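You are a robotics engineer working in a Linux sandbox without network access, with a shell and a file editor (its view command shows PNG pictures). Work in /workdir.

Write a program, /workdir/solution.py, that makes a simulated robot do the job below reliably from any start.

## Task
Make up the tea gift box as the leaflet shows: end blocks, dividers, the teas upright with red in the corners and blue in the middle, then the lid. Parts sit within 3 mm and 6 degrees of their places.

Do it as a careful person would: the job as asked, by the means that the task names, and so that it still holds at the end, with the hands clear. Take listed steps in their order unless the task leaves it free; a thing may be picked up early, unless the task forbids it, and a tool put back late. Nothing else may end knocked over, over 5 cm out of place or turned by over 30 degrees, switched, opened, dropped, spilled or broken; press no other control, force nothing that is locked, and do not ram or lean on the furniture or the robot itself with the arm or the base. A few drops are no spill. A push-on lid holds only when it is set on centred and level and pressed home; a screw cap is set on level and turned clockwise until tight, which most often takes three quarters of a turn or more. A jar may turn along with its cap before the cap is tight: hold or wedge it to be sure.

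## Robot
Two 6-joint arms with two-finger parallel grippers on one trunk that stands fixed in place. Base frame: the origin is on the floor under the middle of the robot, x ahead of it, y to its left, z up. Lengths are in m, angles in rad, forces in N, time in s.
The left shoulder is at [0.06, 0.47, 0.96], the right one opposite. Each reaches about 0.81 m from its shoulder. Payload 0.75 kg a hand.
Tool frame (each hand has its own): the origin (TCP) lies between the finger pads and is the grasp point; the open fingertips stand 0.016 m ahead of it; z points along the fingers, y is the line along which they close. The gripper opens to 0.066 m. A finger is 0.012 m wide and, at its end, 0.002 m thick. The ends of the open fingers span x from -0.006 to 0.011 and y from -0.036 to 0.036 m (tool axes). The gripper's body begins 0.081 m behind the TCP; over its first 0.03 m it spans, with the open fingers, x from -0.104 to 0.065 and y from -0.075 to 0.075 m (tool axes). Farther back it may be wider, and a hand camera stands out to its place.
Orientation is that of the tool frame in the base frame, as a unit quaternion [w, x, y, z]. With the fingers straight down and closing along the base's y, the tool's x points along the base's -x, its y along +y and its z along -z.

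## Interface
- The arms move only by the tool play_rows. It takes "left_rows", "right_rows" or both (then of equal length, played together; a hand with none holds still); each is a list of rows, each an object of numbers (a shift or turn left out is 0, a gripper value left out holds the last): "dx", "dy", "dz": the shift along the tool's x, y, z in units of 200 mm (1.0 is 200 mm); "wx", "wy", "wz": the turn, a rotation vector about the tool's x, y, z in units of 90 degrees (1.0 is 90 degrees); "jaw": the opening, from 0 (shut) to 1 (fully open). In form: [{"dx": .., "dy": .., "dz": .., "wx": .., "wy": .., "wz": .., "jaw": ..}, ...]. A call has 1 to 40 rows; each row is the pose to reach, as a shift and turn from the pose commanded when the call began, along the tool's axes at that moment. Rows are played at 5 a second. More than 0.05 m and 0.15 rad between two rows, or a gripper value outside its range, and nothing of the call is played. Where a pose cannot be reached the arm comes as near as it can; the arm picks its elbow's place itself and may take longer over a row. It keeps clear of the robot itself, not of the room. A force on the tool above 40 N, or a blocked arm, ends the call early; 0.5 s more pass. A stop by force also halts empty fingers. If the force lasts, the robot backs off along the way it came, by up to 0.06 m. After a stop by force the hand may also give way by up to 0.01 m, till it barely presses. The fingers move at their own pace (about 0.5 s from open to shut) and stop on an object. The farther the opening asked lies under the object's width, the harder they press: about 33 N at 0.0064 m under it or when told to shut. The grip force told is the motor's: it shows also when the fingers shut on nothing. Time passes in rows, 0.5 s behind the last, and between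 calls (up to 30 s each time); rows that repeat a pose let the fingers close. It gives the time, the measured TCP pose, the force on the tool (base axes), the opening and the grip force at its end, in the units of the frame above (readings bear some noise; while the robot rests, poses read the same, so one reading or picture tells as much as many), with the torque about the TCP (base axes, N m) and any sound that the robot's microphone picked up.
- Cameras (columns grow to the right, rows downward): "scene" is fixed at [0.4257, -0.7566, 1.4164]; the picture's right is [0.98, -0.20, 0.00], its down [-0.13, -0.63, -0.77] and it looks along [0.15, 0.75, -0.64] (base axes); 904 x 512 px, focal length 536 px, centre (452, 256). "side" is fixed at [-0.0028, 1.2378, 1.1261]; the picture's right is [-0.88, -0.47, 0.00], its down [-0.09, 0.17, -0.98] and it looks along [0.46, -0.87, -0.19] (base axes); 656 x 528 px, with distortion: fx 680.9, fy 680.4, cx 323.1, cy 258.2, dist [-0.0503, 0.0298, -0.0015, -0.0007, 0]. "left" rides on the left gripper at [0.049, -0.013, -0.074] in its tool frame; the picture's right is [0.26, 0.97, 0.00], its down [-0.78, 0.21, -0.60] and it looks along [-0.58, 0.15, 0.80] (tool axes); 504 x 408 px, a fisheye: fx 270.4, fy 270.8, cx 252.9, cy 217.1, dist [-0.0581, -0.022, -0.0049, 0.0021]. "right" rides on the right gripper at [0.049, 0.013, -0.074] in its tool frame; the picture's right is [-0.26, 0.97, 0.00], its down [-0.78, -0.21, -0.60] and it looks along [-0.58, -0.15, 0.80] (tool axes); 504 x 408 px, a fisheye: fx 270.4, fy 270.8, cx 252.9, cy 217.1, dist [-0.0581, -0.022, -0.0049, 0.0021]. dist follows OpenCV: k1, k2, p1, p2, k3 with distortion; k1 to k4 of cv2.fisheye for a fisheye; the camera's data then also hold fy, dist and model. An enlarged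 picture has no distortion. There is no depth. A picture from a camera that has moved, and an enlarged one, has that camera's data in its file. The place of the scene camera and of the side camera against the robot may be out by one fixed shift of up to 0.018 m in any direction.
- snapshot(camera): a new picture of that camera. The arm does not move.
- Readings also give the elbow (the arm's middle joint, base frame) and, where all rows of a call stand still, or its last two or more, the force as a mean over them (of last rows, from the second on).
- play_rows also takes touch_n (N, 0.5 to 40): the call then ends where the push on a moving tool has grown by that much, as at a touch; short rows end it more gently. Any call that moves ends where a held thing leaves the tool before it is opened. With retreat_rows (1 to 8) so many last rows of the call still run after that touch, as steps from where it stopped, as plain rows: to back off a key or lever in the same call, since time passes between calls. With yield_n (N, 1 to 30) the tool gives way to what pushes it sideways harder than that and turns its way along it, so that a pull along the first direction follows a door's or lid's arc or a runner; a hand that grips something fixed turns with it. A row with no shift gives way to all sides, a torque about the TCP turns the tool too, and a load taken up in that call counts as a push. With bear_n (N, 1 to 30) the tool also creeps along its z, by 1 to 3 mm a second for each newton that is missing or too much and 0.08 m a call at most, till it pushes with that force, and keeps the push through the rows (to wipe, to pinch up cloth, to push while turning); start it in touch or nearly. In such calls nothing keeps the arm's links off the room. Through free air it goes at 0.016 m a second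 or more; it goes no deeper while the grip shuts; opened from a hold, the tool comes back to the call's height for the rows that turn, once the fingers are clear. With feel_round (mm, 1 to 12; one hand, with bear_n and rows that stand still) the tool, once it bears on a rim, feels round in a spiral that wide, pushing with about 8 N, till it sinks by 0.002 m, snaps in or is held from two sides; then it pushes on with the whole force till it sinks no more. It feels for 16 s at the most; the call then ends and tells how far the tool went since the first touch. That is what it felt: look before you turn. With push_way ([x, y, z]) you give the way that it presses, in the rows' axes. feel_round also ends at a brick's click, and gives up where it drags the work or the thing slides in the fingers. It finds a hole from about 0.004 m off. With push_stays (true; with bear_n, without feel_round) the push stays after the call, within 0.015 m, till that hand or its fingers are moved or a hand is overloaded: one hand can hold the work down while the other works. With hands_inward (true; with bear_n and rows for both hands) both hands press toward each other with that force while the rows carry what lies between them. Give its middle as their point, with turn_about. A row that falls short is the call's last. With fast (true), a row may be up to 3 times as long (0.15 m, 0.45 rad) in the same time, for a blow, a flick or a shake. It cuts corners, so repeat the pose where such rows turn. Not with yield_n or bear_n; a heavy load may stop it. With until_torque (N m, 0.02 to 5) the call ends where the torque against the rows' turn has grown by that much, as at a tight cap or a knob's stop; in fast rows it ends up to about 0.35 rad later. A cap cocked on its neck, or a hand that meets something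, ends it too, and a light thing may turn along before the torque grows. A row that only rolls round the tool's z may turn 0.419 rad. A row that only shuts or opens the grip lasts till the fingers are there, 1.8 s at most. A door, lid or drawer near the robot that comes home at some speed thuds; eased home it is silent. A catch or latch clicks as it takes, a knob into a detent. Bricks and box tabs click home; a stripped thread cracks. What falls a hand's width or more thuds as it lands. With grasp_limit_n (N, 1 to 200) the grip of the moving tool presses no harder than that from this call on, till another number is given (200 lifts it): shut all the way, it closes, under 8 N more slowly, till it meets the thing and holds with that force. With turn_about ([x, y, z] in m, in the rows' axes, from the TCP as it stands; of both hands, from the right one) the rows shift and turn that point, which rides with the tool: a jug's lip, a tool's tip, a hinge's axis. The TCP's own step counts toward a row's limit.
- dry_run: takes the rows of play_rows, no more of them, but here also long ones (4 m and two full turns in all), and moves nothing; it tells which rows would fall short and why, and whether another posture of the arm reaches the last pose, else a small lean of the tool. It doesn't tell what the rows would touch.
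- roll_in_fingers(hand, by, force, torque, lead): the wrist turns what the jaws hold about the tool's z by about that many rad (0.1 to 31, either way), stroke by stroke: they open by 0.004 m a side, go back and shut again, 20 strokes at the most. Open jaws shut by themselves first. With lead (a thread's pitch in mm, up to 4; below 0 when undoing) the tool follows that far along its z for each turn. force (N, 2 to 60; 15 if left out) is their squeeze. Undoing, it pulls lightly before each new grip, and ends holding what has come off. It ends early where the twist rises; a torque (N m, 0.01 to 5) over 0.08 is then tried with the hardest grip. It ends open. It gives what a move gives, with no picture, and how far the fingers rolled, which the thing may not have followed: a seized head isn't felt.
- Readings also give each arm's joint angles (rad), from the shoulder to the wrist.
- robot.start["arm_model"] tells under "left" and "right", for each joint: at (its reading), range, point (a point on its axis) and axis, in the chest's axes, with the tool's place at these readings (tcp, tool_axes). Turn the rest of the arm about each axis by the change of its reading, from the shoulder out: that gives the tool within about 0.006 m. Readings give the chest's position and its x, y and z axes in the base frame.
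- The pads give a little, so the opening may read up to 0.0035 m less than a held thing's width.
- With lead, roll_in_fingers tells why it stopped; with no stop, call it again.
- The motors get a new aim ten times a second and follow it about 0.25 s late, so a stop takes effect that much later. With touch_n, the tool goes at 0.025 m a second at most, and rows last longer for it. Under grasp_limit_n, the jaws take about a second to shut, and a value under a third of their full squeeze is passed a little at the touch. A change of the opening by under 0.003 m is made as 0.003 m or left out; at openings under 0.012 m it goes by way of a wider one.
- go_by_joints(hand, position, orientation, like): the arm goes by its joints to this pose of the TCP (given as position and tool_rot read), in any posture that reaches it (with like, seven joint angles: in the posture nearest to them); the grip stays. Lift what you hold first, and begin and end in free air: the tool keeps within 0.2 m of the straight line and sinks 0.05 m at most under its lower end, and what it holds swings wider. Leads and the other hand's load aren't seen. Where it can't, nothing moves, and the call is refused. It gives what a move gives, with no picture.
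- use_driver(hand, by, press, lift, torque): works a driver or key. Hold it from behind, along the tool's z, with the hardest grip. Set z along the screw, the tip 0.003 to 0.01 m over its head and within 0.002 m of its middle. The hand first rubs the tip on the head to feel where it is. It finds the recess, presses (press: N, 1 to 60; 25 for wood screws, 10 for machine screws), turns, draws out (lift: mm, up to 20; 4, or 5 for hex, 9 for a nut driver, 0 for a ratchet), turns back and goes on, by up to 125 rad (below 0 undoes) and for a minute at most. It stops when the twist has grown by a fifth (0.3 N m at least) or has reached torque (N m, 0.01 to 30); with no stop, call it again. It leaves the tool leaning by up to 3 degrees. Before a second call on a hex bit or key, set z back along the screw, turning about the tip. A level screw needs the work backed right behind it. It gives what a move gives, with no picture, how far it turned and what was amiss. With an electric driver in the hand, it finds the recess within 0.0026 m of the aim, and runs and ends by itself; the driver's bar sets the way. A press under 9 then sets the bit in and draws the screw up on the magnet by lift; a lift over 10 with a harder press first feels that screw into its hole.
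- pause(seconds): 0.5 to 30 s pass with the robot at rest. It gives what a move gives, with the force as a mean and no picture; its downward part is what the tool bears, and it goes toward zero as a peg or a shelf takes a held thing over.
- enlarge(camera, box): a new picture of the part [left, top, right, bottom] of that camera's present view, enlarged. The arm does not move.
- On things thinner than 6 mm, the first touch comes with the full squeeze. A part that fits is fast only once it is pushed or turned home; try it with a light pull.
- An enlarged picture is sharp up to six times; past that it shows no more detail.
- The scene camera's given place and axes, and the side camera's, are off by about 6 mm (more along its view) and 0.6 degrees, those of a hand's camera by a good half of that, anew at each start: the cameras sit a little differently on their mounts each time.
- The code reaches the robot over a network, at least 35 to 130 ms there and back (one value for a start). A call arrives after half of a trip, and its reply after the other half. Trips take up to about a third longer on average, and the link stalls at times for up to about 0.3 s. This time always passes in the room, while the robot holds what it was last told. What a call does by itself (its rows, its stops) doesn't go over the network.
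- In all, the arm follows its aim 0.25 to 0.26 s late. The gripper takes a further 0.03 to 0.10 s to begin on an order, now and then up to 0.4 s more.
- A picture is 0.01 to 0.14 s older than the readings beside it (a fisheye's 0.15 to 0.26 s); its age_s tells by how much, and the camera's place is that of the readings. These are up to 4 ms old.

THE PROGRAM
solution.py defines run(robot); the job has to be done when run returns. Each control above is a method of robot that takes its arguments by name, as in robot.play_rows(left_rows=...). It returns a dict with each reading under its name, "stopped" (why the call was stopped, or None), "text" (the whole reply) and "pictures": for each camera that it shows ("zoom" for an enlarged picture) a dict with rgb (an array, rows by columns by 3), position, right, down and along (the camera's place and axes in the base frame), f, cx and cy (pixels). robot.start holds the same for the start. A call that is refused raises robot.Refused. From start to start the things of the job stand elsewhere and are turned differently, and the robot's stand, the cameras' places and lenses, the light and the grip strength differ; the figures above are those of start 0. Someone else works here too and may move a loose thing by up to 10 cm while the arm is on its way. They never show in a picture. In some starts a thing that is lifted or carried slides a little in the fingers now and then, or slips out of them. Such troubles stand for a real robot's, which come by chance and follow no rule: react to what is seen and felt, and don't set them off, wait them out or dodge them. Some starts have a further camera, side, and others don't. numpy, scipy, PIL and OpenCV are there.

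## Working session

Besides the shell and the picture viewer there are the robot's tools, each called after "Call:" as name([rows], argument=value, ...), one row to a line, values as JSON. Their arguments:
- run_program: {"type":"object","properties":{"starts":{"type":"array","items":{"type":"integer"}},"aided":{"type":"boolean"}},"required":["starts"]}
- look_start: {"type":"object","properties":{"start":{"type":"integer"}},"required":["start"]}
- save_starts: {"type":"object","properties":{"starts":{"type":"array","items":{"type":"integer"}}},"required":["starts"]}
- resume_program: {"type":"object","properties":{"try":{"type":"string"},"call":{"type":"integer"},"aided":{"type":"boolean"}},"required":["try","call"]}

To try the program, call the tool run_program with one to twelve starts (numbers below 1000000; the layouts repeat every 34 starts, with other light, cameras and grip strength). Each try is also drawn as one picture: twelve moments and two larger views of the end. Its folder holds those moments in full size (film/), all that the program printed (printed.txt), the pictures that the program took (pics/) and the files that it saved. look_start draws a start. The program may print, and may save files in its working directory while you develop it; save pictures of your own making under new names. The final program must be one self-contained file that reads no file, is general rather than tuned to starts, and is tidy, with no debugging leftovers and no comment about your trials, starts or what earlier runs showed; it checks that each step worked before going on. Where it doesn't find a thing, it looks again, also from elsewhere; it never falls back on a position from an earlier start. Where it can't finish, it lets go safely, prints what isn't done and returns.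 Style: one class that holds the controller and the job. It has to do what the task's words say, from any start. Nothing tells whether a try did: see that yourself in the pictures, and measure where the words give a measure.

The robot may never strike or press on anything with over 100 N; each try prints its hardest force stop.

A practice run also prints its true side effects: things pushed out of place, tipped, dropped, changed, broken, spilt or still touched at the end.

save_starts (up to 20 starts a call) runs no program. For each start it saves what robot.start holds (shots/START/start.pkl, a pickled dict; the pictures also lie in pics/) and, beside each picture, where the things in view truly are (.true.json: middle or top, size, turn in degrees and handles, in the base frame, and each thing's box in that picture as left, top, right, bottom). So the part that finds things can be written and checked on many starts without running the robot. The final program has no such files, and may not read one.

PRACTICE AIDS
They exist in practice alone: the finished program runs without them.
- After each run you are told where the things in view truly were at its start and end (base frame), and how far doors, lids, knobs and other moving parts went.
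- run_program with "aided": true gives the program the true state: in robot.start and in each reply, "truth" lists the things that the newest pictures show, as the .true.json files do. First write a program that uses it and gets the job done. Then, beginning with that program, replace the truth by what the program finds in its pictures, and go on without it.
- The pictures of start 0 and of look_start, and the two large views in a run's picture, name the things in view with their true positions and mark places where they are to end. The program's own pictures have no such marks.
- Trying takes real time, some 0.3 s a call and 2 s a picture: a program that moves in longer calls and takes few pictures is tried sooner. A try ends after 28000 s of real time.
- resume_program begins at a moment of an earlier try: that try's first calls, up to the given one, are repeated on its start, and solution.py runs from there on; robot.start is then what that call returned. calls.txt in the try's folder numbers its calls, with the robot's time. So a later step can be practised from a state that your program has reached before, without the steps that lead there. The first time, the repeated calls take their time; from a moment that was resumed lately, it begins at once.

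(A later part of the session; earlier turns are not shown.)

```bash
cd /workdir && cat src/40_model.py src/45_look.py src/50_move.py
```

```text
class TeaBoxJob:
    """Makes up the tea gift box, and holds the controller that it is done with.

    All that is known of the arms' errors and of the things' places is kept in one Kalman filter. Its
    nodes are poses on a parent (the stand, an arm's link, a hand, the box); the hands' cameras feed it.
    """

    def __init__(self, robot):
        self.robot, self.reply = robot, robot.start
        self.troubles = (Setback, robot.Refused, ValueError)    # the last: a fit or a plan has no solution
        self.rng = np.random.default_rng(0)
        self.cov, self.nodes, self.things = np.zeros((0, 0)), [], []
        self.stand = self.add_node(None, shift(z=-BENCH_HEIGHT), (0, 0, 12, 0.3, 0.3, 0))
        self.arms = [self.make_arm('left', 1), self.make_arm('right', -1)]
        self.eye = Bag(name='scene', mount=np.eye(4), gains=None, hand=self.add_node(
            self.stand, camera_pose(robot.start['pictures']['scene']), (12, 12, 15, 0.6, 0.6, 0.6)))
        for kind, count in COUNTS.items():
            for _ in range(count):
                self.add_thing(kind, None, np.eye(4), np.zeros(6)).lost = True
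        self.box, self.rack, self.leaflet = (self.of_kind(kind)[0] for kind in ('box', 'rack', 'leaflet'))
        self.rack.form = FULL_RACK
        self.bench, self.move, self.setbacks, self.drift = None, None, 0, np.zeros(2)
        self.filled = [None] * len(PLACES)

    # ------------------------------------------------------------ what is known

    @staticmethod
    def variances(sigmas):
        return np.diag((np.array(sigmas) * np.repeat([MM, DEG], 3)) ** 2)

    def add_node(self, parent, local, sigmas):
        """sigmas: the doubt along and about its own axes, in millimetres and degrees."""
        node = Bag(at=slice(len(self.cov), len(self.cov) + 6), parent=parent, pose=local, rates=np.eye(6))
        self.cov = block_diag(self.cov, self.variances(sigmas))
        self.nodes.append(node)
        return node

    def make_arm(self, name, side):
        arm = Bag(name=name, side=side, shoulder=shift(0.06, 0.47 * side, 0.96), offsets=np.zeros(6),
                  gains=None, opening=JAW_SPAN, command=None, q=None, parked=False, rising=np.zeros(6, bool),
                  lag=np.zeros((2, 6)))
        arm.base = self.add_node(self.stand, arm.shoulder, (3, 3, 3, 0.4, 0.4, 0.4))
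        arm.links = self.add_node(arm.base, np.eye(4), np.zeros(6))
        self.cov[arm.links.at, arm.links.at] = np.diag((np.array([1.5, 0.8, 0.8, 4.5, 2, 3.5]) * DEG) ** 2)
        arm.wrist = self.add_node(arm.links, np.eye(4), (2, 2, 2, 0.4, 0.4, 0.4))
        arm.hand = self.add_node(arm.wrist, np.eye(4), np.zeros(6))
        read = self.read_pose(arm)
        arm.mount = arm.given_mount = inv(read) @ camera_pose(self.robot.start['pictures'][name])
        self.set_joints(arm, read)
        return arm

    def read_pose(self, arm):
        w, x, y, z = self.reply[arm.name + '_tool_rot']
        return pose(Rotation.from_quat([x, y, z, w]).as_matrix(), self.reply[arm.name + '_position'])

    def set_joints(self, arm, read):
        """Takes in a read tool pose. The hand's own small error is forgotten as the arm moves."""
        q = arm_joints(inv(arm.shoulder) @ read)
        kept = 0.0 if arm.q is None else math.exp(-np.abs(q - arm.q).sum() / 0.6)
        arm.q, at = q, arm.hand.at
        arm.links.pose, arm.links.rates = arm_pose(q + arm.offsets)
        arm.hand.pose = twist(kept * untwist(arm.hand.pose))
        self.cov[at] *= kept
        self.cov[:, at] *= kept
        self.cov[at, at] += (1.005 - kept ** 2) * self.variances((0.7, 0.7, 0.7, 0.22, 0.22, 0.22))

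    def where(self, node):
        return np.eye(4) if node is None else self.where(node.parent) @ node.pose

    def rates(self, node):
        """How the node twists, in its own frame, with the filter's state."""
        if node is None:
            return np.zeros((6, len(self.cov)))
        rates = adjoint(inv(node.pose)) @ self.rates(node.parent)
        rates[:, node.at] += node.rates
        return rates

    def relative(self, thing, node):
        """A thing's pose in the frame of a node, and how it twists there with the filter's state."""
        T = inv(self.where(node)) @ self.where(thing)
        return T, self.rates(thing) - adjoint(inv(T)) @ self.rates(node)

    def turn_frame(self, thing, turn):
        """Turns a thing's own frame about its axis."""
        thing.pose, rates = thing.pose @ turn, adjoint(inv(turn))
        self.cov[thing.at] = rates @ self.cov[thing.at]
        self.cov[:, thing.at] = self.cov[:, thing.at] @ rates.T

    def put(self, thing, parent, local, sigmas):
        """Forgets all about where a thing was."""
        thing.parent, thing.pose = parent, local
        self.cov[thing.at] = self.cov[:, thing.at] = 0
        self.cov[thing.at, thing.at] = self.variances(sigmas)

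    def add_thing(self, kind, parent, local, sigmas):
        thing = self.add_node(parent, local, sigmas)
        vars(thing).update(kind=kind, form=SHAPES[kind], lost=False, sides_known=True)
        self.things.append(thing)
        return thing

    def of_kind(self, *kinds):
        return [thing for thing in self.things if thing.kind in kinds]

    def on_bench(self):
        return [thing for thing in self.things if thing.parent is None and not thing.lost]

    def correct(self, change):
        for node in self.nodes:
            if change[node.at].any():
                node.pose = node.pose @ twist(change[node.at])
        for arm in self.arms:
            arm.offsets = arm.offsets + change[arm.links.at]
            arm.links.pose, arm.links.rates = arm_pose(arm.q + arm.offsets)

    def surprise(self, arm, thing, fit):
        """The squared number of standard deviations by which a fit differs from what was expected."""
        T, rates = self.relative(thing, arm.hand)
        off = untwist(inv(fit.pose) @ inv(arm.mount) @ T)
        return off @ np.linalg.solve(np.eye(6) + fit.information @ rates @ self.cov @ rates.T, fit.information @ off)

    def fuse(self, arm, thing, fit):
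        """Takes a fit of a thing in this arm's picture into the filter."""
        change = np.zeros(len(self.cov))
        for _ in range(4):
            T, rates = self.relative(thing, arm.hand)
            off = untwist(inv(fit.pose) @ inv(arm.mount) @ T) - rates @ change
            shared = self.cov @ rates.T
            gain = shared @ np.linalg.inv(np.eye(6) + fit.information @ rates @ shared)
            step = gain @ (fit.pull - fit.information @ off) - change
            self.correct(step)
            change += step
            if np.abs(step).max() < 3 * MM:
                break
        self.cov -= gain @ fit.information @ shared.T
        self.cov = (self.cov + self.cov.T) / 2

    # ------------------------------------------------------------ looking

    def settle(self):
        """A picture is a little older than its readings, so the arms have to be at rest for it."""
        self.take_reply(self.robot.pause(seconds=0.5))

    def photograph(self, arm):
        tall = self.move and self.move.thing.kind in DIVIDERS
        return self.robot.enlarge(camera=arm.name, box=TALL_PICTURE if tall else PICTURE)['pictures']['zoom']

    def enter(self, arm, picture):
        """Makes the filter's arm stand as it did for this picture."""
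        self.set_joints(arm, camera_pose(picture) @ inv(arm.given_mount))
        return view_of(picture, arm.gains)

    def overview(self, point, radius):
        """The scene camera's view of a ball round a point.

        Its pose is let drift, so that it tells little more than how things stand to each other.
        """
        eye, whole = self.eye, self.robot.start['pictures']['scene']
        x, y, z = apply(inv(self.camera(eye)), point)
        size, half = np.array(whole['rgb'].shape[1::-1]), radius / z * whole['f']
        middle = np.clip(np.array([x, y]) / z * whole['f'] + (whole['cx'], whole['cy']), half, size - half)
        box = np.clip([middle - half, middle + half], 0, size).round().astype(int)
        picture = self.robot.enlarge(camera='scene', box=box.ravel().tolist())['pictures']['zoom']
        if eye.gains is None:
            eye.gains = white_balance([picture])
        self.cov[eye.hand.at, eye.hand.at] += self.variances((1, 1, 2, 0.05, 0.05, 0.15))
        return view_of(picture, eye.gains)

    def camera(self, arm):
        return self.where(arm.hand) @ arm.mount

    def calibrate_camera(self, arm, pictures):
        """Measures the camera's colour cast, and its place on the hand from the open fingers."""
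        gains = white_balance(pictures)
        view = view_of(dict(pictures[0], rgb=np.median([picture['rgb'] for picture in pictures], 0)), gains)
        fingers = (fingers_shape(arm.opening, DARK), inv(arm.given_mount) @ PINCH)
        carry = adjoint(inv(fingers[1]))
        spread = carry @ self.variances((5, 5, 5, 0.25, 0.25, 0.25)) @ carry.T
        fit = max((match(view, fingers, [], spread, self.rng) for _ in range(4)), key=lambda fit: fit.support)
        if fit.support < 0.8 - 0.1 * self.setbacks:
            raise Setback(f'the {arm.name} camera does not make out its fingers')
        arm.gains, arm.mount = gains, PINCH @ inv(fit.pose)

    def robot_parts(self, arm):
        """The shapes and poses of the parts of the robot that this arm's camera, or the scene camera, may see."""
        if arm is not self.eye:
            return [(fingers_shape(arm.opening), self.where(arm.hand) @ PINCH)]
        parts = []
        for arm in self.arms:
            waist, shoulder, elbow = (arm.q + arm.offsets)[:3]
            upper = self.where(arm.base) @ pose(rot_z(waist) @ rot_y(shoulder + BEND))
            parts += self.robot_parts(arm) + [(GRIPPER, self.where(arm.hand)), (LINK, upper),
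                                              (LINK, upper @ pose(rot_y(elbow - BEND), (0, 0, UPPER_ARM)))]
        return parts

    def scene(self, arm, without=()):
        """The items that this arm's camera has before it."""
        back = inv(self.camera(arm))
        things = [(thing.form, self.where(thing)) for thing in self.things if not thing.lost and thing not in without]
        return [(form, back @ T) for form, T in self.robot_parts(arm) + things]

    def freedom(self, thing, share):
        """The covariance of the twist by which a thing may have shifted unnoticed; share is how disturbed it is.

        A held part pivots in the fingers long before it shifts in any other way.
        """
        if thing.parent is None:
            return share ** 2 * self.variances((3, 3, 0, 0, 0, 3))
        if thing.parent in self.things:
            tips = LEANING * 6 * DEG * (thing.kind == 'block' and not all(self.filled[:4]))
            return share ** 2 * (self.variances((1.0, 1.0, 0.3, 0.3, 0.3, 0.8)) + np.outer(tips, tips))
        carry, rare = adjoint(inv(thing.pose) @ PINCH), min(share, 1.0)
        sigmas = (2, 0.3 * rare, 2.5 * rare, 1.2 * rare, 5, 2 if len(thing.form.drums) else 0.5 * rare)
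        return share ** 2 * carry @ self.variances(sigmas) @ carry.T

    def loosen(self, thing, share):
        self.cov[thing.at, thing.at] += self.freedom(thing, share)

    def fit_thing(self, arm, view, thing, guess=None, form=None, slack=0.3):
        """Fits a thing near where it is expected, or near a guess of its pose and form."""
        T, rates = self.relative(thing, arm.hand)
        spread = rates @ self.cov @ rates.T + self.freedom(thing, slack) + self.variances([0.05] * 6)
        if guess is not None:
            T, rows = inv(self.where(arm.hand)) @ guess, [0, 1, 5]
            spread += self.variances((30, 30, 0, 0, 0, 30))
            seen = spread[np.ix_(rows, rows)] + self.variances((5, 5, 0, 0, 0, 6))[np.ix_(rows, rows)]
            spread -= spread[:, rows] @ np.linalg.solve(seen, spread[rows])
        others = self.scene(arm, [thing] + [other for other in self.things if other.parent is thing])
        others += [(other.form, inv(arm.mount) @ T @ other.pose) for other in self.things
                   if other.parent is thing and not other.lost]
        return match(view, (form or thing.form, inv(arm.mount) @ T), others, spread, self.rng)

    @staticmethod
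    def convincing(thing, fit, least):
        """Enough of the edges and of the colour have to be borne out; with nearly all edges, less colour will do.

        Of a tea in the box little more than its top shows, whose sheen takes the colour away.
        """
        printed, tea = thing.kind in ('rack', 'leaflet') + DIVIDERS, thing.kind in TEAS
        colour = 0.15 * tea if fit.support > 0.9 and fit.share > (1.5 if tea and thing.parent else 3.5) else 0.42
        return fit.support > least - 0.12 * printed and fit.cover >= colour

    def check(self, arm, view, thing):
        """Follows a thing in a picture: True if it is there, False if not, None if that can't be told."""
        if thing.kind in DIVIDERS and all(self.filled[HIDING]):
            return None
        best = None
        for slack in (0.3, 1.2) + (2.5,) * (thing not in self.filled):
            fit = self.fit_thing(arm, view, thing, slack=slack)
            if fit is None or fit.share < (0.55 if slack < 1 and thing in self.filled else 1.0):
                break
            if best is None or fit.support > best.support + 0.06:
                best, needed = fit, slack
            if self.convincing(thing, best, 0.82):
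                break
        if best is None:
            return None
        if not self.convincing(thing, best, 0.7 if needed < 1 else 0.76):
            return False if best.share > 3 and best.support < (0.75 if best.cover < 0.35 else 0.55) else None
        for count in range(6):
            if self.surprise(arm, thing, best) < 25:
                self.loosen(thing, 0.02)
                self.fuse(arm, thing, best)
                thing.lost = False
                return True
            self.loosen(thing, needed * 1.5 ** count)
            if count > 2 and best.support > 0.9:
                self.cov[arm.hand.at, arm.hand.at] += self.variances((2, 2, 2, 0.6, 0.6, 0.6))
        return None

    def follow(self, arm, view, focus=(), extra=3, sure=()):
        """Checks the things of the focus and the nearest others in view; gives those that were seen.

        One that is missing from the bench is sought nearby, unless it is sure to be there.
        """
        back, seen = inv(self.camera(arm)), []
        middles = [(apply(back @ self.where(thing), thing.form.middle), thing) for thing in self.things
                   if not thing.lost and thing not in focus and thing.kind != 'leaflet']
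        near = [(np.linalg.norm(at) / math.sqrt(thing.form.radius), thing) for at, thing in middles
                if at[2] > 0.03 and inside(view, project(view, at), -view.f * thing.form.radius / at[2] / 2)]
        for thing in list(focus) + [thing for _, thing in sorted(near, key=lambda pair: pair[0])]:
            if len(seen) >= len(focus) + extra:
< truncated lines 282-304 >
...    """Fits of a thing wherever its outline shows on the bench and nothing else is known to be."""
        def taken(T):
            return any(flat_distance(other.form, other.pose, T[None, :3, 3]) < 2 * MM
                       for other in self.on_bench() if other is not thing)

        fits, was, camera, hiding = [], self.where(thing), self.camera(arm), self.scene(arm, self.things)
        forms = [SHAPES[thing.kind], LYING[thing.kind]] if self.may_lie(thing) else [thing.form]
        forms += [ON_END] * (thing.form is ON_END)
        count = 3 + COUNTS[thing.kind]
        for form, guess in [(form, hit) for form in forms for hit in outline_hits(view, camera, form, hiding, count)]:
            guess = turned_like(guess, was, max(form.repeats, 2))
            if np.linalg.norm(guess[:2, 3] - was[:2, 3]) > within or taken(guess):
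                continue
            if thing.kind == 'leaflet' and abs(yaw_of(guess)) > 25 * DEG:
                continue
            fit = self.fit_thing(arm, view, thing, guess, form)
            if fit is not None and fit.share > (3 if thing.kind == 'leaflet' else 4) and not taken(camera @ fit.pose):
                if fit.cover > 0.55 or thing.kind == 'block' and fit.support > 0.93 and fit.share > 8:
                    fits.append(fit)
        return [fit for fit in fits if self.convincing(thing, fit, 0.88 - 0.03 * (thing.kind in ('rack', 'leaflet')))]

    def may_lie(self, thing):
        """Once the work has begun, a tea or a block may have fallen over."""
        return thing.kind in LYING and self.bench is not None

    @staticmethod
    def merit(fit):
        return fit.support * min(fit.share, 8) ** 0.2

    def adopt(self, arm, thing, fit):
        """Takes a thing to be where a fit has it."""
        T = self.camera(arm) @ fit.pose
        if thing.lost or fit.form is not thing.form or self.surprise(arm, thing, fit) > 25:
            self.put(thing, None, flat(T[0, 3], T[1, 3], yaw_of(T)), (60, 60, 0, 0, 0, 20))
            thing.sides_known = not (thing.kind == 'block' or thing.form is FULL_RACK or self.may_lie(thing))
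        thing.form, thing.lost = fit.form, False
        self.fuse(arm, thing, fit)

    def detect(self, arm, view, thing, within=math.inf):
        fits = self.detections(arm, view, thing, within)
        if fits:
            self.adopt(arm, thing, max(fits, key=self.merit))
        return bool(fits)

    def aim_at(self, arm, point, distance, roll=0.0, least_tilt=0):
        """The most upright tool pose in reach that has a point well in the camera's view."""
        apart = np.array(point[:2]) - self.where(arm.base)[:2, 3]
        yaw = math.atan2(apart[1], apart[0])
        tools = np.array([shift(*point[:2], 0.03) @ pointing(yaw, tilt * DEG) @ flat(0, 0, roll, -distance)
                          for tilt in range(least_tilt, 61, 4)])
        return tools[np.argmin(self.strain(arm, tools) + np.arange(len(tools)) * 0.3)]

    def scan(self, arm, shots):
        """Looks for lost things in pictures.

        The box comes first, as it shows the arm's errors best, and the leaflet before the teas that it depicts.
        """
        for picture in shots:
            if self.detect(arm, self.enter(arm, picture), self.box):
                break
        for picture in shots:
            view = self.enter(arm, picture)
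            self.follow(arm, view, extra=20)
            for kind in ('box', 'lid', 'block') + (() if self.leaflet.lost else TEAS):
                for thing in self.of_kind(kind):
                    if thing.lost and not self.detect(arm, view, thing):
                        break
        for thing in self.of_kind('rack', 'leaflet'):
            found = [(fit, picture) for picture in shots if thing.lost
                     for fit in self.detections(arm, self.enter(arm, picture), thing)]
            if found:
                fit, picture = max(found, key=lambda pair: self.merit(pair[0]))
                self.enter(arm, picture)
                self.adopt(arm, thing, fit)
        self.take_reply(self.reply)

    def survey(self, arm, aims):
        """Takes pictures of these points of the bench and looks for lost things in them."""
        shots = []
        self.make_room(arm)
        for x, y in aims:
            self.travel(arm, self.aim_at(arm, (x, y), 0.33 + 0.4 * max(x - 0.65, 0)))
            self.settle()
            shots.append(self.photograph(arm))
        self.park(arm)
        if arm.gains is None:
            self.calibrate_camera(arm, shots)
        for _ in range(3):
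            lost = sum(thing.lost for thing in self.things)
            self.scan(arm, shots)
            if sum(thing.lost for thing in self.things) in (0, lost):
                break

    def inspect(self, thing):
        """Looks closely at a block, the rack or a tea that may have fallen, to learn which way round it is."""
        for roll in (0.0, 0.7, -0.7):
            ways = [(arm, self.aim_at(arm, thing.pose[:2, 3], distance, roll)) for arm in self.free_arms()
                    for distance in (0.11 + thing.form.radius * 0.4, 0.2)]
            arm, tool = min(ways, key=lambda way: self.strain(*way) + 20 * gap(way[1], thing.pose)[0])
            self.hover(arm, tool, JAW_SPAN, apply(tool, hand_points(JAW_SPAN))[:, 2].min() - CLEAR)
            self.settle()
            view = self.enter(arm, self.photograph(arm))
            if self.may_lie(thing):
                self.detect(arm, view, thing, within=0.05)
            if thing not in self.follow(arm, view, [thing]):
                continue
            evidence = self.side_evidence(arm, view, thing)
            if abs(evidence) > 1:
                self.turn_frame(thing, flat(0, 0, math.pi * (evidence < 0)))
                thing.sides_known = True
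                return
        thing.lost = True
        raise Setback(f'it is not seen which way round the {thing.kind} stands')

    def side_evidence(self, arm, view, thing):
        """Over 1 if a block's grooves, the rack's long dividers or a tea's top are where they are taken to be."""
        if (thing.kind in TEAS) != bool(thing.form.upright):
            return math.inf
        (spots, step), marks = MARKS[thing.kind], []
        for turn in (0, math.pi):
            T = inv(self.camera(arm)) @ thing.pose @ flat(0, 0, turn)
            notch, *rim = (lookup(view.levels, project(view, apply(T, (spots + np.multiply(k, step)) * MM)))
                           for k in (0, -1, 1))
            marks.append(np.abs(notch - np.mean(rim, 0)).mean() + 0.1)
        return math.log(marks[0] / marks[1], 1.7)

    def split_rack(self):
        """From here on the dividers are things of their own."""
        self.rack.form = SHAPES['rack']
        for kind, at in RACK_PLACES:
            self.add_thing(kind, self.rack, shift(*at), (2, 0.4, 0.5, 1.5, 0.3, 0.4))

    # ------------------------------------------------------------ moving the arms

    def joints_for(self, arm, tools):
        """The joint readings at which the hand truly has these poses."""
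        return arm_joints(inv(self.where(arm.base)) @ tools @ inv(arm.wrist.pose @ arm.hand.pose)) - arm.offsets

    def strain(self, arm, tools, weight=1.0):
        """What it costs the arm to hold the hand at these poses.

        It is least exact when stretched, and a part of the joints' slack is used only as a last resort.
        """
        q = self.joints_for(arm, tools)
        awkward = (np.maximum(1.4 - q[..., 2], 0) / 0.5) ** 2 + (q[..., 3] / 0.9) ** 2 + (q[..., 5] / 2.7) ** 4
        slack = (np.maximum(JOINT_LOW - q, q - JOINT_HIGH) / JOINT_SLACK).max(-1)
        return weight * awkward + np.where(slack > 0.6, UNREACHABLE, (slack > 0) * (15 + 12 * slack))

    def take_reply(self, reply):
        self.reply = reply
        for arm in self.arms:
            self.set_joints(arm, self.read_pose(arm))
            arm.opening = reply[arm.name + '_opening']

    def send(self, arm, aims, opening, **options):
        """Plays rows that lead through these commanded poses; False if the call was stopped."""
        poses = [arm.command]
        for aim in aims:
            last, (distance, angle) = poses[-1], gap(poses[-1], aim)
            count = int(max(distance / 0.046, angle / 0.14)) + 1
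            poses += [between(last, aim, (k + 1) / count) for k in range(count)]
        jaw = {} if opening is None else {'jaw': min(max(opening / JAW_SPAN, 0.0), 1.0)}
        for first in range(1, len(poses), 40):
            steps = [untwist(inv(arm.command) @ T) / np.repeat([0.2, math.pi / 2], 3) for T in poses[first:first + 40]]
            rows = [dict(zip(('dx', 'dy', 'dz', 'wx', 'wy', 'wz'), step.tolist()), **jaw) for step in steps]
            self.take_reply(self.robot.play_rows(**{arm.name + '_rows': rows}, **options))
            arm.command = poses[first + len(rows) - 1]
            if self.reply['stopped']:
                return False
        return True

    def send_joints(self, arm, aim):
        """Commands joint angles outright, which lands more exactly than rows; False if it was stopped."""
        goal = arm_pose(aim)[0]
        T = arm.shoulder @ goal
        x, y, z, w = Rotation.from_matrix(T[:3, :3]).as_quat().tolist()
        try:
            reply = self.robot.go_by_joints(hand=arm.name, position=T[:3, 3].tolist(), orientation=[w, x, y, z])
        except self.robot.Refused:
            return self.send(arm, [goal], None)
        arm.command = goal
        self.take_reply(reply)
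        return not reply['stopped']

    def anchor(self, arm):
        """Where the commanded pose is not known, as after a stop, the arm is told to stay where it is."""
        arm.command = arm_pose(arm.q)[0]
        self.send_joints(arm, np.maximum(arm.q - (usual_lag(arm.q) + arm.lag).mean(0), JOINT_LOW - JOINT_SLACK))

    def play(self, arm, path, learn=0.35, opening=None):
        """Moves through joint readings. Each joint is aimed past by what it lags on its way up or down.

        The lags are learnt from moves through free air.
        """
        if ((path < JOINT_LOW - JOINT_SLACK) | (path > JOINT_HIGH + JOINT_SLACK)).any():
            raise Setback(f'a pose is beyond the {arm.name} arm')
        stuck, aims, arm.parked = arm.q, [], False
        for q in path:
            moves = np.abs(q - stuck) > 2.5e-3
            arm.rising, stuck = np.where(moves, q > stuck, arm.rising), np.where(moves, q, stuck)
            aims.append(q - np.where(arm.rising, *(usual_lag(q) + arm.lag)))
        if len(aims) == 1 and opening is None:
            arrived = self.send_joints(arm, aims[0])
        else:
            arrived = self.send(arm, [arm_pose(q)[0] for q in aims], opening)
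        if not arrived:
            why = self.reply['stopped']
            self.anchor(arm)
            raise Setback(why)
        miss = np.clip(arm.q - path[-1], -0.012, 0.012) * np.where([arm.rising, ~arm.rising], 1, 0.2)
        arm.lag = np.clip(arm.lag + learn * miss, -0.014, 0.014)

    def line(self, arm, goal, step=25 * MM):
        """The joint readings on the straight way to a tool pose."""
        start = self.where(arm.hand)
        distance, angle = gap(start, goal)
        count = int(max(distance / step, angle / 0.12)) + 1
        return self.joints_for(arm, np.array([between(start, goal, (k + 1) / count) for k in range(count)]))

    def glide(self, arm, goal, step=25 * MM, learn=0.35):
        self.play(arm, self.line(arm, goal, step), learn)

    def lift(self, arm, height):
        """Lifts the hand as straight as its joints allow."""
        path = self.line(arm, lifted(self.where(arm.hand), height))
        self.play(arm, np.clip(path, JOINT_LOW - JOINT_SLACK, JOINT_HIGH + JOINT_SLACK))

    def home_in(self, arm, goal, points, axes, tolerance, aside=(0, 0)):
        """Comes down to a tool pose, again and again, until these points of the tool are within tolerance.

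        Joints that always come the same way lag the same, so each try makes up for the last one's miss.
        The tries begin a little higher, and aside by this much.
        """
        end = self.joints_for(arm, goal)
        run = self.joints_for(arm, shift(*aside, 9 * MM) @ goal) - end
        run = np.copysign(np.maximum(np.abs(run), 8e-3), run)
        for count in range(5):
            off = (apply(self.where(arm.hand), points) - apply(goal, points)) @ axes
            if (np.abs(off) < tolerance * (1 + 0.12 * count)).all():
                return
            if count or off[:, 2].min() < 6 * MM:
                self.play(arm, (end + run)[None])
            self.play(arm, end[None], learn=0.6)

    def outer_points(self, arm):
        """Points around the hand and its load, in the tool's frame."""
        loads = [apply(thing.pose, corners_of(thing.form)) for thing in self.things if thing.parent is arm.hand]
        return np.vstack([hand_points(arm.opening)] + loads)

    def clear_height(self):
        """The height from which on the hand and its load pass over the parts."""
        return CLEAR * (2 if any(thing.form is ON_END for thing in self.on_bench()) else 1)

    def headroom(self, arm, points, q):
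        """By how much these points of the hand pass over the parts, the robot's stand and the leaflet."""
        points = apply(self.where(arm.base) @ arm_pose(q + arm.offsets)[0] @ arm.wrist.pose, points)
        room = points[:, 2] - self.clear_height() - 45 * MM * (points[:, 0] < STAND_FRONT)
        if not self.leaflet.lost:
            room = np.minimum(room, distance_to(self.leaflet.form, self.leaflet.pose, points) - 28 * MM)
        return room.min()

    def rise(self, arm):
        """Lifts the hand straight up until all of it and of its load is over the parts."""
        under = self.clear_height() - apply(self.where(arm.hand), self.outer_points(arm))[:, 2].min()
        if under > 8 * MM:
            self.lift(arm, under)

    def travel(self, arm, goal, opening=None):
        """Goes to a raised tool pose by the joints, lifting the shoulder wherever the way is not clear."""
        self.rise(arm)
        end, points = self.joints_for(arm, goal), self.outer_points(arm)
        least = min(0, *(self.headroom(arm, points, q) for q in (arm.q, end)))
        path = np.linspace(arm.q, end, int(np.abs(end - arm.q).max() / 0.1) + 3)[1:]
        for q in path[:-1]:
            while q[1] > JOINT_LOW[1] and self.headroom(arm, points, q) < least:
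                q[1] -= 0.01
        path = np.vstack([np.clip(path, JOINT_LOW - JOINT_SLACK, JOINT_HIGH + JOINT_SLACK), end])
        self.play(arm, path, 0.2, opening)

    def park(self, arm):
        if not arm.parked:
            self.travel(arm, shift(0.3, 0.62 * arm.side, 0.27) @ pointing(0.5 * arm.side))
            arm.parked = True

    def make_room(self, arm):
        for other in self.arms:
            if other is not arm:
                self.park(other)

    def free_arms(self):
        return [arm for arm in self.arms if self.move is None or arm is not self.move.arm]
```

```bash
cd /workdir && cat tail_dev.py tail.py build.py ov.sh lg.sh t_views.py; cat src/20_shapes.py | sed -n 60,173p
```

```text
CFG = @CFG@


class Dev(TeaBoxJob):
    def say(s, *a):
        print(f"#{s.robot.n} t={s.reply['time']:.0f}", *a, file=open('log.txt', 'a'))

    def photograph(s, arm):
        p = super().photograph(arm)
        s.truth = s.robot.log[-1].get('truth')
        dump(s, f'look{s.robot.n:04d}', picture=p, arm=arm.name)
        return p

    def overview(s, point, radius):
        v = super().overview(point, radius)
        dump(s, f'look{s.robot.n:04d}', picture=s.robot.last['pictures']['zoom'], arm='scene')
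        s.robot.notes = ['E:']
        return v

    def check(s, arm, view, thing):
        s.fits = []
        r = super().check(arm, view, thing)
        f = s.fits[-1] if s.fits else None
        if f or r is not None:
          s.robot.notes.append(f"{thing.kind[:3]}{ {True: '', False: '!NO', None: '?'}[r]}" + (f"({f.support:.2f},{f.cover:.1f},{f.share:.0f}){'*' * (len(s.fits) - 1)}" if f else ''))
        s.fits = []
        return r

    def fit_thing(s, *a, **k):
        f = super().fit_thing(*a, **k)
        getattr(s, 'fits', []).append(f)
        return f

    def follow(s, arm, *a, **k):
        if s.robot.notes:
            s.say('   eye', ' '.join(s.robot.notes), s.held_text(arm))
        s.robot.notes = []
        r = super().follow(arm, *a, **k)
        s.say('   look', arm.name[0], ' '.join(s.robot.notes), s.held_text(arm))
        s.robot.notes = []
        return r

    def held_text(s, arm):
        for t in s.things:
            if t.parent is arm.hand:
                seat = getattr(s, 'seat', None)
                base = s.where(s.box) @ s.seat_of(t.kind, seat) if seat is not None else np.eye(4)
                return f'| in hand {untwist(inv(s.grasp @ PINCH) @ inv(t.pose) @ PINCH) / U6}' + (f' seat {untwist(inv(base) @ s.where(t)) / U6}' if seat is not None else '')
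        return ''

    def play(s, arm, path, learn=0.35, opening=None):
        free = learn
        q0, lag = arm.q.copy(), arm.lag.copy()
        try:
            super().play(arm, path, learn, opening)
        finally:
            s.robot.moves.append(dict(n=s.robot.n, arm=arm.name, q0=q0, path=path, q=arm.q.copy(), cmd=arm_joints(arm.command), lag=lag, free=free))
            off = arm_pose(arm.q)[0] @ PINCH
            off = (off[:3, 3] - (arm_pose(path[-1])[0] @ PINCH)[:3, 3]) / MM
            s.say('   move', arm.name[0], len(path), f'L{learn}', 'miss', off, 'F', s.reply[arm.name + '_ft_force'], s.reply.get('sound') or '')

    def set_jaws(s, arm, opening, **k):
        super().set_jaws(arm, opening, **k)
        s.say('   jaws', arm.name[0], f'{opening * 1e3:.0f} -> {arm.opening * 1e3:.1f}', s.reply[arm.name + '_grip_force'])

    def carry_out(s, m):
        if m.cost < 1e3:
            s.say('MOVE', m.thing.kind, m.arm.name, 'place', m.place if not m.thing.form.upright else 'UP' if m.target[2, 0] > .7 else 'TURN', f'cost {m.cost:.1f} tilt {math.acos(-m.grasp[2, 2]) / DEG:.0f}', s.where(m.thing)[:2, 3])
            s.grasp, s.seat = m.grasp, m.target if m.place is not None else None
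        super().carry_out(m)

    def deliver(s):
        m = s.move
        if m.tries: s.say('NOTE again', m.tries)
        done = sum(map(bool, s.filled))
        if done in CFG.get('topple', []) and m.place is not None and done not in s.robot.toppled:
            s.robot.toppled.append(done)
            s.topple(m)
        super().deliver()
        s.say('DONE', m.thing.kind, untwist(inv(m.target) @ m.thing.pose) / U6 if m.place is not None else m.thing.pose[:2, 3])

    def topple(s, m):
        arm, thing = m.arm, m.thing
        spots = s.free_spots(thing)
        tools = np.concatenate([spots @ pose(rot_y(a * DEG)) @ inv(thing.pose) for a in np.array((1, -1)) * (30 if thing.kind == 'block' else 62)])
        pts = s.outer_points(arm)
        tools[:, 2, 3] += 10 * MM - carry_points(tools, pts)[..., 2].min(1)
        cost = s.hold_costs(tools[None], 0.3)[s.arms.index(arm), 0] + 60 * (s.clearance(carry_points(tools, pts), [thing]) < 8 * MM)
        cost += 60 * (carry_points(tools, pts)[..., 0].min(1) < 0.24) + 60 * (np.linalg.norm(tools[:, :2, 3] - (0.06, 0.47 * arm.side), axis=1) > 0.6)
        tool = tools[np.argmin(cost + s.rng.uniform(0, 12, len(cost)))]
        s.say('NOTE topple', thing.kind, tool[:3, 3], cost.min())
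        s.hover(arm, tool)
        s.glide(arm, tool)
        s.set_jaws(arm, JAW_SPAN)
        raise Setback('toppled on purpose')

    def recover(s):
        import sys
        s.say('SETBACK', sys.exc_info()[1])
        if isinstance(sys.exc_info()[1], ValueError):
            traceback.print_exc(limit=-2, file=sys.stdout)
        super().recover()

    def survey(s, arm, aims):
        s.say('SURVEY' if s.bench is None else 'NOTE survey', arm.name, len(aims), [t.kind for t in s.things if t.lost] if s.bench is not None else '')
        super().survey(arm, aims)

    def view_box(s, arm, *a):
        r = super().view_box(arm, *a)
        s.say('VIEW', ' | '.join(f'{t.kind[:3]} {np.round(untwist(inv(turned_like(PLACES[i][1], t.pose, t.form.repeats)) @ t.pose) / U6, 1)}' for i, t in enumerate(s.filled) if t))
        if s.truth:
            tr = s.truth['things'] if isinstance(s.truth, dict) else s.truth
            box = [t for t in tr if t['name'] == 'tea gift box']
            if box:
                B = flat(*box[0]['centre'][:2], box[0]['yaw'] * DEG, .74)
                B = turned_like(B, s.box.pose, 2)
                out = []
                for t in tr:
                    p = apply(inv(B), t['centre']) / MM
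                    if np.abs(p[:2]).max() < 90 and t is not box[0]:
                        out.append(f"{t['name'][:6]} {np.round(p, 1)} y{wrap(t['yaw'] - yaw_of(B) / DEG, 90):.0f} t{t['tilt']}")
                s.say('TRUE', ' | '.join(out))
        return r

    def true_up(s, *a):
        s.say('NOTE true up')
        super().true_up(*a)

    def pass_gate(s, arm, thing, gate, *a):
        n = s.robot.n
        r = super().pass_gate(arm, thing, gate, *a)
        s.say('GATE', thing.kind, f'{gate.level * 1e3:.0f}', 'ok' if r else 'BLOCKED', f'calls {s.robot.n - n}')
        return r

    def sink(s, arm, thing, seat, height):
        r = super().sink(arm, thing, seat, height)
        s.say('SINK', thing.kind, f'{height * 1e3:.0f}', 'ok' if r else 'BLOCKED')
        return r

    def trim(s, arm, thing, target, height):
        n, a = s.robot.n, (s.in_box(thing) - target)[:2, 3] / MM
        super().trim(arm, thing, target, height)
        s.say('TRIM', thing.kind, s.robot.n - n, a, (s.in_box(thing) - target)[:3, 3] / MM)

    def fit_lid(s, *a):
        r = super().fit_lid(*a)
        s.say('GATE lid', 'ok' if r else 'BLOCKED')
        return r

    def snug(s, index):
        s.say('SNUG', index)
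        super().snug(index)

    def drag(s, site):
        s.say('DRAG', s.box.pose[:2, 3], yaw_of(s.box.pose) / DEG, '->', site[:2, 3], yaw_of(site) / DEG)
        super().drag(site)
        s.say('DRAGGED', untwist(inv(site) @ s.box.pose) / U6)

    def side_evidence(s, arm, view, thing):
        e = super().side_evidence(arm, view, thing)
        s.say('SIDE', thing.kind, thing.pose[:2, 3], f'{yaw_of(thing.pose) / DEG:.0f} evidence {e:.1f}')
        return e

    def step(s):
        dump(s, f'step{s.robot.n:04d}')
        s.say('STEP', sum(t is not None for t in s.filled))
        super().step()


def run(robot):
    spy = Spy(robot)
    spy.moves, spy.notes, spy.toppled = [], [], []
    if CFG.get('resume'):
        d = pickle.load(open('/workdir/runs/' + CFG['resume'], 'rb'))
        job = Dev.__new__(Dev)
        vars(job).update(d['state'])
        job.robot, spy.n = spy, d['n']
        job.robot.start, job.troubles = robot.start, (Setback, robot.Refused)
        for t in job.things:
            t.form = FULL_RACK if t.kind=='rack' and len(t.form.solids)>1 else SHAPES[t.kind] if not getattr(t.form,'upright',None) else ON_END if t.form.high[2]>0.1 else LYING[t.kind]
    else:
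        job = Dev(spy)
    try:
        job.do_job()
    except Exception:
        traceback.print_exc(file=__import__('sys').stdout)
    finally:
        dump(job, 'end')
        pickle.dump(dict(log=spy.log, moves=spy.moves), open('log.pkl', 'wb'))


# ================================================================ DEV
import pickle, time, os, traceback, copy
cv2.setNumThreads(1)
np.set_printoptions(precision=2, suppress=True, linewidth=200)
U6 = np.array([MM] * 3 + [DEG] * 3)


class Spy:
    def __init__(s, robot):
        s.robot, s.start, s.Refused, s.log, s.n, s.tag = robot, robot.start, robot.Refused, [], 0, ''

    def __getattr__(s, name):
        def call(**k):
            s.n += 1
            r = getattr(s.robot, name)(**k)
            s.last = r
            e = {a: b for a, b in r.items() if a != 'pictures'}
            e.update(name=name, n=s.n, tag=s.tag, args={a: b for a, b in k.items() if not a.endswith('_rows')})
            s.log.append(e)
            if r.get('stopped'):
                print(f'#{s.n} t=0 STOPPED', r['stopped'], file=open('log.txt', 'a'))
            return r
        return call


def state_of(job):
    return {k: v for k, v in vars(job).items() if k not in ('robot', 'reply', 'troubles')} | {
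        'reply': {a: b for a, b in job.reply.items() if a != 'pictures'}}


def dump(job, name, **more):
    os.makedirs('st', exist_ok=True)
    if 'picture' in more:
        more['picture'] = dict(more['picture'], rgb=None, jpg=cv2.imencode('.jpg', more['picture']['rgb'], [cv2.IMWRITE_JPEG_QUALITY, 97, cv2.IMWRITE_JPEG_SAMPLING_FACTOR, cv2.IMWRITE_JPEG_SAMPLING_FACTOR_444])[1])
    pickle.dump(dict(state=state_of(job), n=job.robot.n, **more), open(f'st/{name}.pkl', 'wb'))
import glob,sys
src=''.join(open(f).read() for f in sorted(glob.glob('/workdir/src/*.py')))
open('/workdir/core.py','w').write(src)
tail=''.join(open(f'/workdir/{f}').read() for f in sys.argv[1:])
open('/workdir/solution.py','w').write(src+tail.replace('@CFG@',open('/workdir/cfg.json').read().strip()))
#!/bin/bash
# ov.sh RUNNO : one line per move, only what went wrong in full
for d in $(ls -d runs/$1_start* | sort -t t -k3 -n); do echo "== ${d#runs/} $(tail -1 $d/log.txt | cut -d' ' -f1,2) $(grep -c DONE $d/log.txt) done $(tail -1 $d/printed.txt | cut -c1-60)"
grep "MOVE\|GATE\|SETB\|SINK\|SNUG\|DRAG \|STOPPED\|NOTE" $d/log.txt | sed -E 's/ +/ /g; s/ t=[0-9]+//; s/ calls [0-9]+//; s/GATE [a-z]+/G/; s/SINK [a-z]+/S/; s/ cost.*tilt ([0-9]+).*/ t\1/; s/DRAG .*/DRAG/; s/MOVE ([a-z]{3})[a-z]* ([lr])[a-z]* place /M \1 \2/; s/BLOCKED/X/; s/STOPPED.*/STOP/; s/SETBACK (the )?/!/; s/ where it should be//; s/stopped in row.*left the tool.*/SLIP/' | awk '/ M |DRAG|SNUG/{if(s!="")fl(); s=$0; bad=0; next} {if($NF!="ok")bad=1; $1=""; s=s " |" $0} function fl(){ if(bad){printf "\n  %s\n", s} else {split(s,a," "); printf " %s", (a[2]=="M"? (a[4]~/None/?"stage-":"") a[3] : a[2])} } END{fl(); print ""}' | grep -v '^$' | cut -c1-260
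done
#!/bin/bash
# lg.sh RUN from to [m]: compact log between two call numbers
awk -v a=$2 -v b=$3 '{n=substr($1,2)+0} n>=a && n<=b' runs/$1/log.txt | ( [ "$4" = m ] && cat || grep -v " move " ) | sed -E 's/ t=[0-9]+ +/ /; s/\([0-9.]+,[0-9.]+,[0-9]+\)//g; s/ +/ /g; s/\[ /[/g; s/([0-9]\.[0-9])[0-9]/\1/g; s/in hand/H/; s/seat/S/' | cut -c1-${W:-200}
import sys,re
for d in sys.argv[1:]:
    print(d)
    for l in open(f'runs/{d}/log.txt'):
        if ' VIEW ' in l:
            n=l.split()[0]
            parts=re.findall(r'(\w+) \[([^\]]*)\]',l)
            print(n,' '.join(f"{k[0]}({float(v.split()[0]):.1f},{float(v.split()[1]):.1f})" for k,v in parts))
        elif any(k in l for k in (' TRIM ',' SNUG',' DRAG ','SETBACK')):
            print('    ',re.sub(r' +',' ',l.strip())[:100])
    outline = [(-x, y), (-x, -y), (x, -y)]
    for c in (-at, at):
        outline += [(x, c - groove), (x - depth, c - groove), (x - depth, c + groove), (x, c + groove)]
    solids = [(cuboid((-x, x - depth), (-y, y), (0, height)), DARK)]
    solids += [(cuboid((x - depth, x), ys, (0, height)), DARK)
               for ys in ((-y, -at - groove), (groove - at, at - groove), (at + groove, y))]
    return shape(solids, [extrude(outline + [(x, y)], 2, 0, height)[1]], repeats=1)


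def divider_shape(x, slots_up, colour, y=1.6, height=36.0, at=23.5, slot=1.8, bevel=2.0):
    """It runs along x; two slots reach half way in from the top or from the bottom."""
    def place(points):
        return [(a, b if slots_up else height - b) for a, b in points]

    half, solids = height / 2, []
    outline = [(x - bevel, height), (x, height - bevel), (x, bevel), (x - bevel, 0),
               (bevel - x, 0), (-x, bevel), (-x, height - bevel), (bevel - x, height)]
    solids.append(place([(x, half), (x, bevel), (x - bevel, 0), (bevel - x, 0), (-x, bevel), (-x, half)]))
    for c in (-at, at):
        outline += [(c - slot - bevel, height), (c - slot, height - bevel), (c - slot, half),
                    (c + slot, half), (c + slot, height - bevel), (c + slot + bevel, height)]
    for a, b in ((-x, -at - slot), (slot - at, at - slot), (at + slot, x)):
        solids.append(place([(a, half), (a, height - bevel), (a + bevel, height),
                             (b - bevel, height), (b, height - bevel), (b, half)]))
    solids = [(extrude(s, 1, -y, y)[0], colour) for s in solids]
    if not slots_up:
        solids.append((cuboid((bevel - x, x - bevel), (-y, y), (height, height + 0.05)), WHITE))
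    return shape(solids, [extrude(place(outline), 1, -y, y)[1]])


def carton_shape(colour, half=20.5, height=53.0, inset=0.35):
    """Its edges are rounded, so they are seen a little inside its measures."""
    corners, edges = extrude(rectangle(half - inset, half - inset), 2, inset, height - inset)
    return shape([(corners, colour)], [edges], repeats=4)


def tube_shape(radius=20.5, height=52.5):
    return shape([(extrude(circle(radius), 2, 0, height)[0], YELLOW)], drums=[(radius, 0, height)], repeats=16)


def lying_shape(form, looks=None, repeats=1):
    """A shape that has fallen over, with its top toward x; it may be known by the looks of a plainer one.

    tipped is the upright shape's pose in its frame. A tube's outline is at half its height.
    """
    looks = looks or form
    tipped = pose(rot_y(math.pi / 2) @ rot_z(math.pi / 2), (-form.middle[2], 0, form.high[1] + form.low[2]))
    solids = [(apply(tipped, corners * MM) / MM, colour) for corners, colour in looks.solids]
    lying = shape(solids, top=tipped[2, 3] / MM if len(form.drums) else None, repeats=repeats)
    lying.upright, lying.looks, lying.tipped = form, looks, tipped
    return lying


def slab_shape(x=8.0, y=68.5, height=56.0):
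    """A block whose grooves may be on either side."""
    corners, edges = extrude(rectangle(x, y), 2, 0, height)
    return shape([(corners, DARK)], [edges])


def lid_shape(x=92.2, y=76.0, height=36.0, knob=12.0, top=58.0):
    """The gold border and ring that are printed on it are thin layers."""
    corners, edges = extrude(rectangle(x, y), 2, 0, height)
    borders, radii = [rectangle(84.3, 68.2), rectangle(83.0, 66.9)], (30.5, 28.4)
    layers = [(extrude(outline, 2, height - 1, height + 0.02 * (k + 1))[0], (YELLOW, GREEN)[k % 2])
              for k, outline in enumerate(borders + [circle(radius) for radius in radii])]
    return shape([(corners, GREEN), (extrude(circle(knob, 16), 2, height, top)[0], WOOD)] + layers,
                 [edges] + [extrude(outline, 2, height, height)[1][:4] for outline in borders],
                 [(radius, height, height) for radius in radii], top=height)


def rack_shape(dividers=(), x=85.0, y=62.5, height=18.0):
    """dividers: (shape, offset from the rack's origin) of those that are to count as part of it."""
    corners, edges = extrude(rectangle(x, y), 2, 0, height)
    solids = [(corners, WOOD)] + [(c + at / MM, colour) for form, at in dividers for c, colour in form.solids]
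    return shape(solids, [edges] + [(form.edges + at) / MM for form, at in dividers], repeats=1)


def leaflet_shape(y=213.0, height=266.0, back=154.0):
    """Its origin is in the middle of its front foot."""
    corners, _ = extrude([(0, 0), (back, height), (back + 3, height), (back + 3, 0)], 1, -y, y)
    front = corners[[0, 1, 5, 4]]
    return shape([(corners, WHITE)], [np.stack([front, np.roll(front, 1, 0)], 1)], top=0.0, repeats=1)


def fingers_shape(opening, colour=HAND):
    """Both fingers, in the frame of the pinch. They are wedges that meet at their tips."""
    solids, edges = [], []
    for side in (-1, 1):
        def level(h, xs, outer):
            return [(x, side * (opening / MM / 2 + y), -h) for x in xs for y in (0.098 * h, outer)]

        tip, knee, waist = (level(h, (-5.1 - 0.357 * h, 5.1 + 0.194 * h), 1.25 + 0.452 * h) for h in (0, 46, 54))
        root = waist + level(66, (-28, 26), 31) + level(76, (-28, 27), 31) + level(97, (-20, 20), 31)
        solids += [(np.array(tip + waist), colour), (np.array(root), colour)]
        edges += list(zip(tip, knee)) + [(tip[0], tip[2]), (tip[2], tip[3])]
    return shape(solids, [np.array(edges)])


def hiding_shape(*spans):
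    """A rough shape that only serves to tell what the robot hides."""
    return shape([(cuboid(*span), HAND) for span in spans])


GRIPPER = hiding_shape(((-24, 24), (-78, 78), (-78, -115)), ((-108, 72), (-32, 32), (-62, -125)),
                       ((-38, 38), (-42, 42), (-100, -225)))
LINK = hiding_shape(((-45, 45), (-45, 45), (-30, 330)))
SHAPES = {'box': box_shape(), 'lid': lid_shape(), 'rack': rack_shape(), 'leaflet': leaflet_shape(),
          'block': block_shape(), 'long': divider_shape(74.0, True, WHITE),
          'cross': divider_shape(68.5, False, WOOD), 'red': carton_shape(RED), 'blue': carton_shape(BLUE),
          'yellow': tube_shape()}
RACK_PLACES = [(kind, np.array([0, (k - 1.5) * 32, 10]) * MM) for k, kind in enumerate(['long', 'cross'] * 2)]
FULL_RACK = rack_shape([(SHAPES[kind], at) for kind, at in RACK_PLACES])
```

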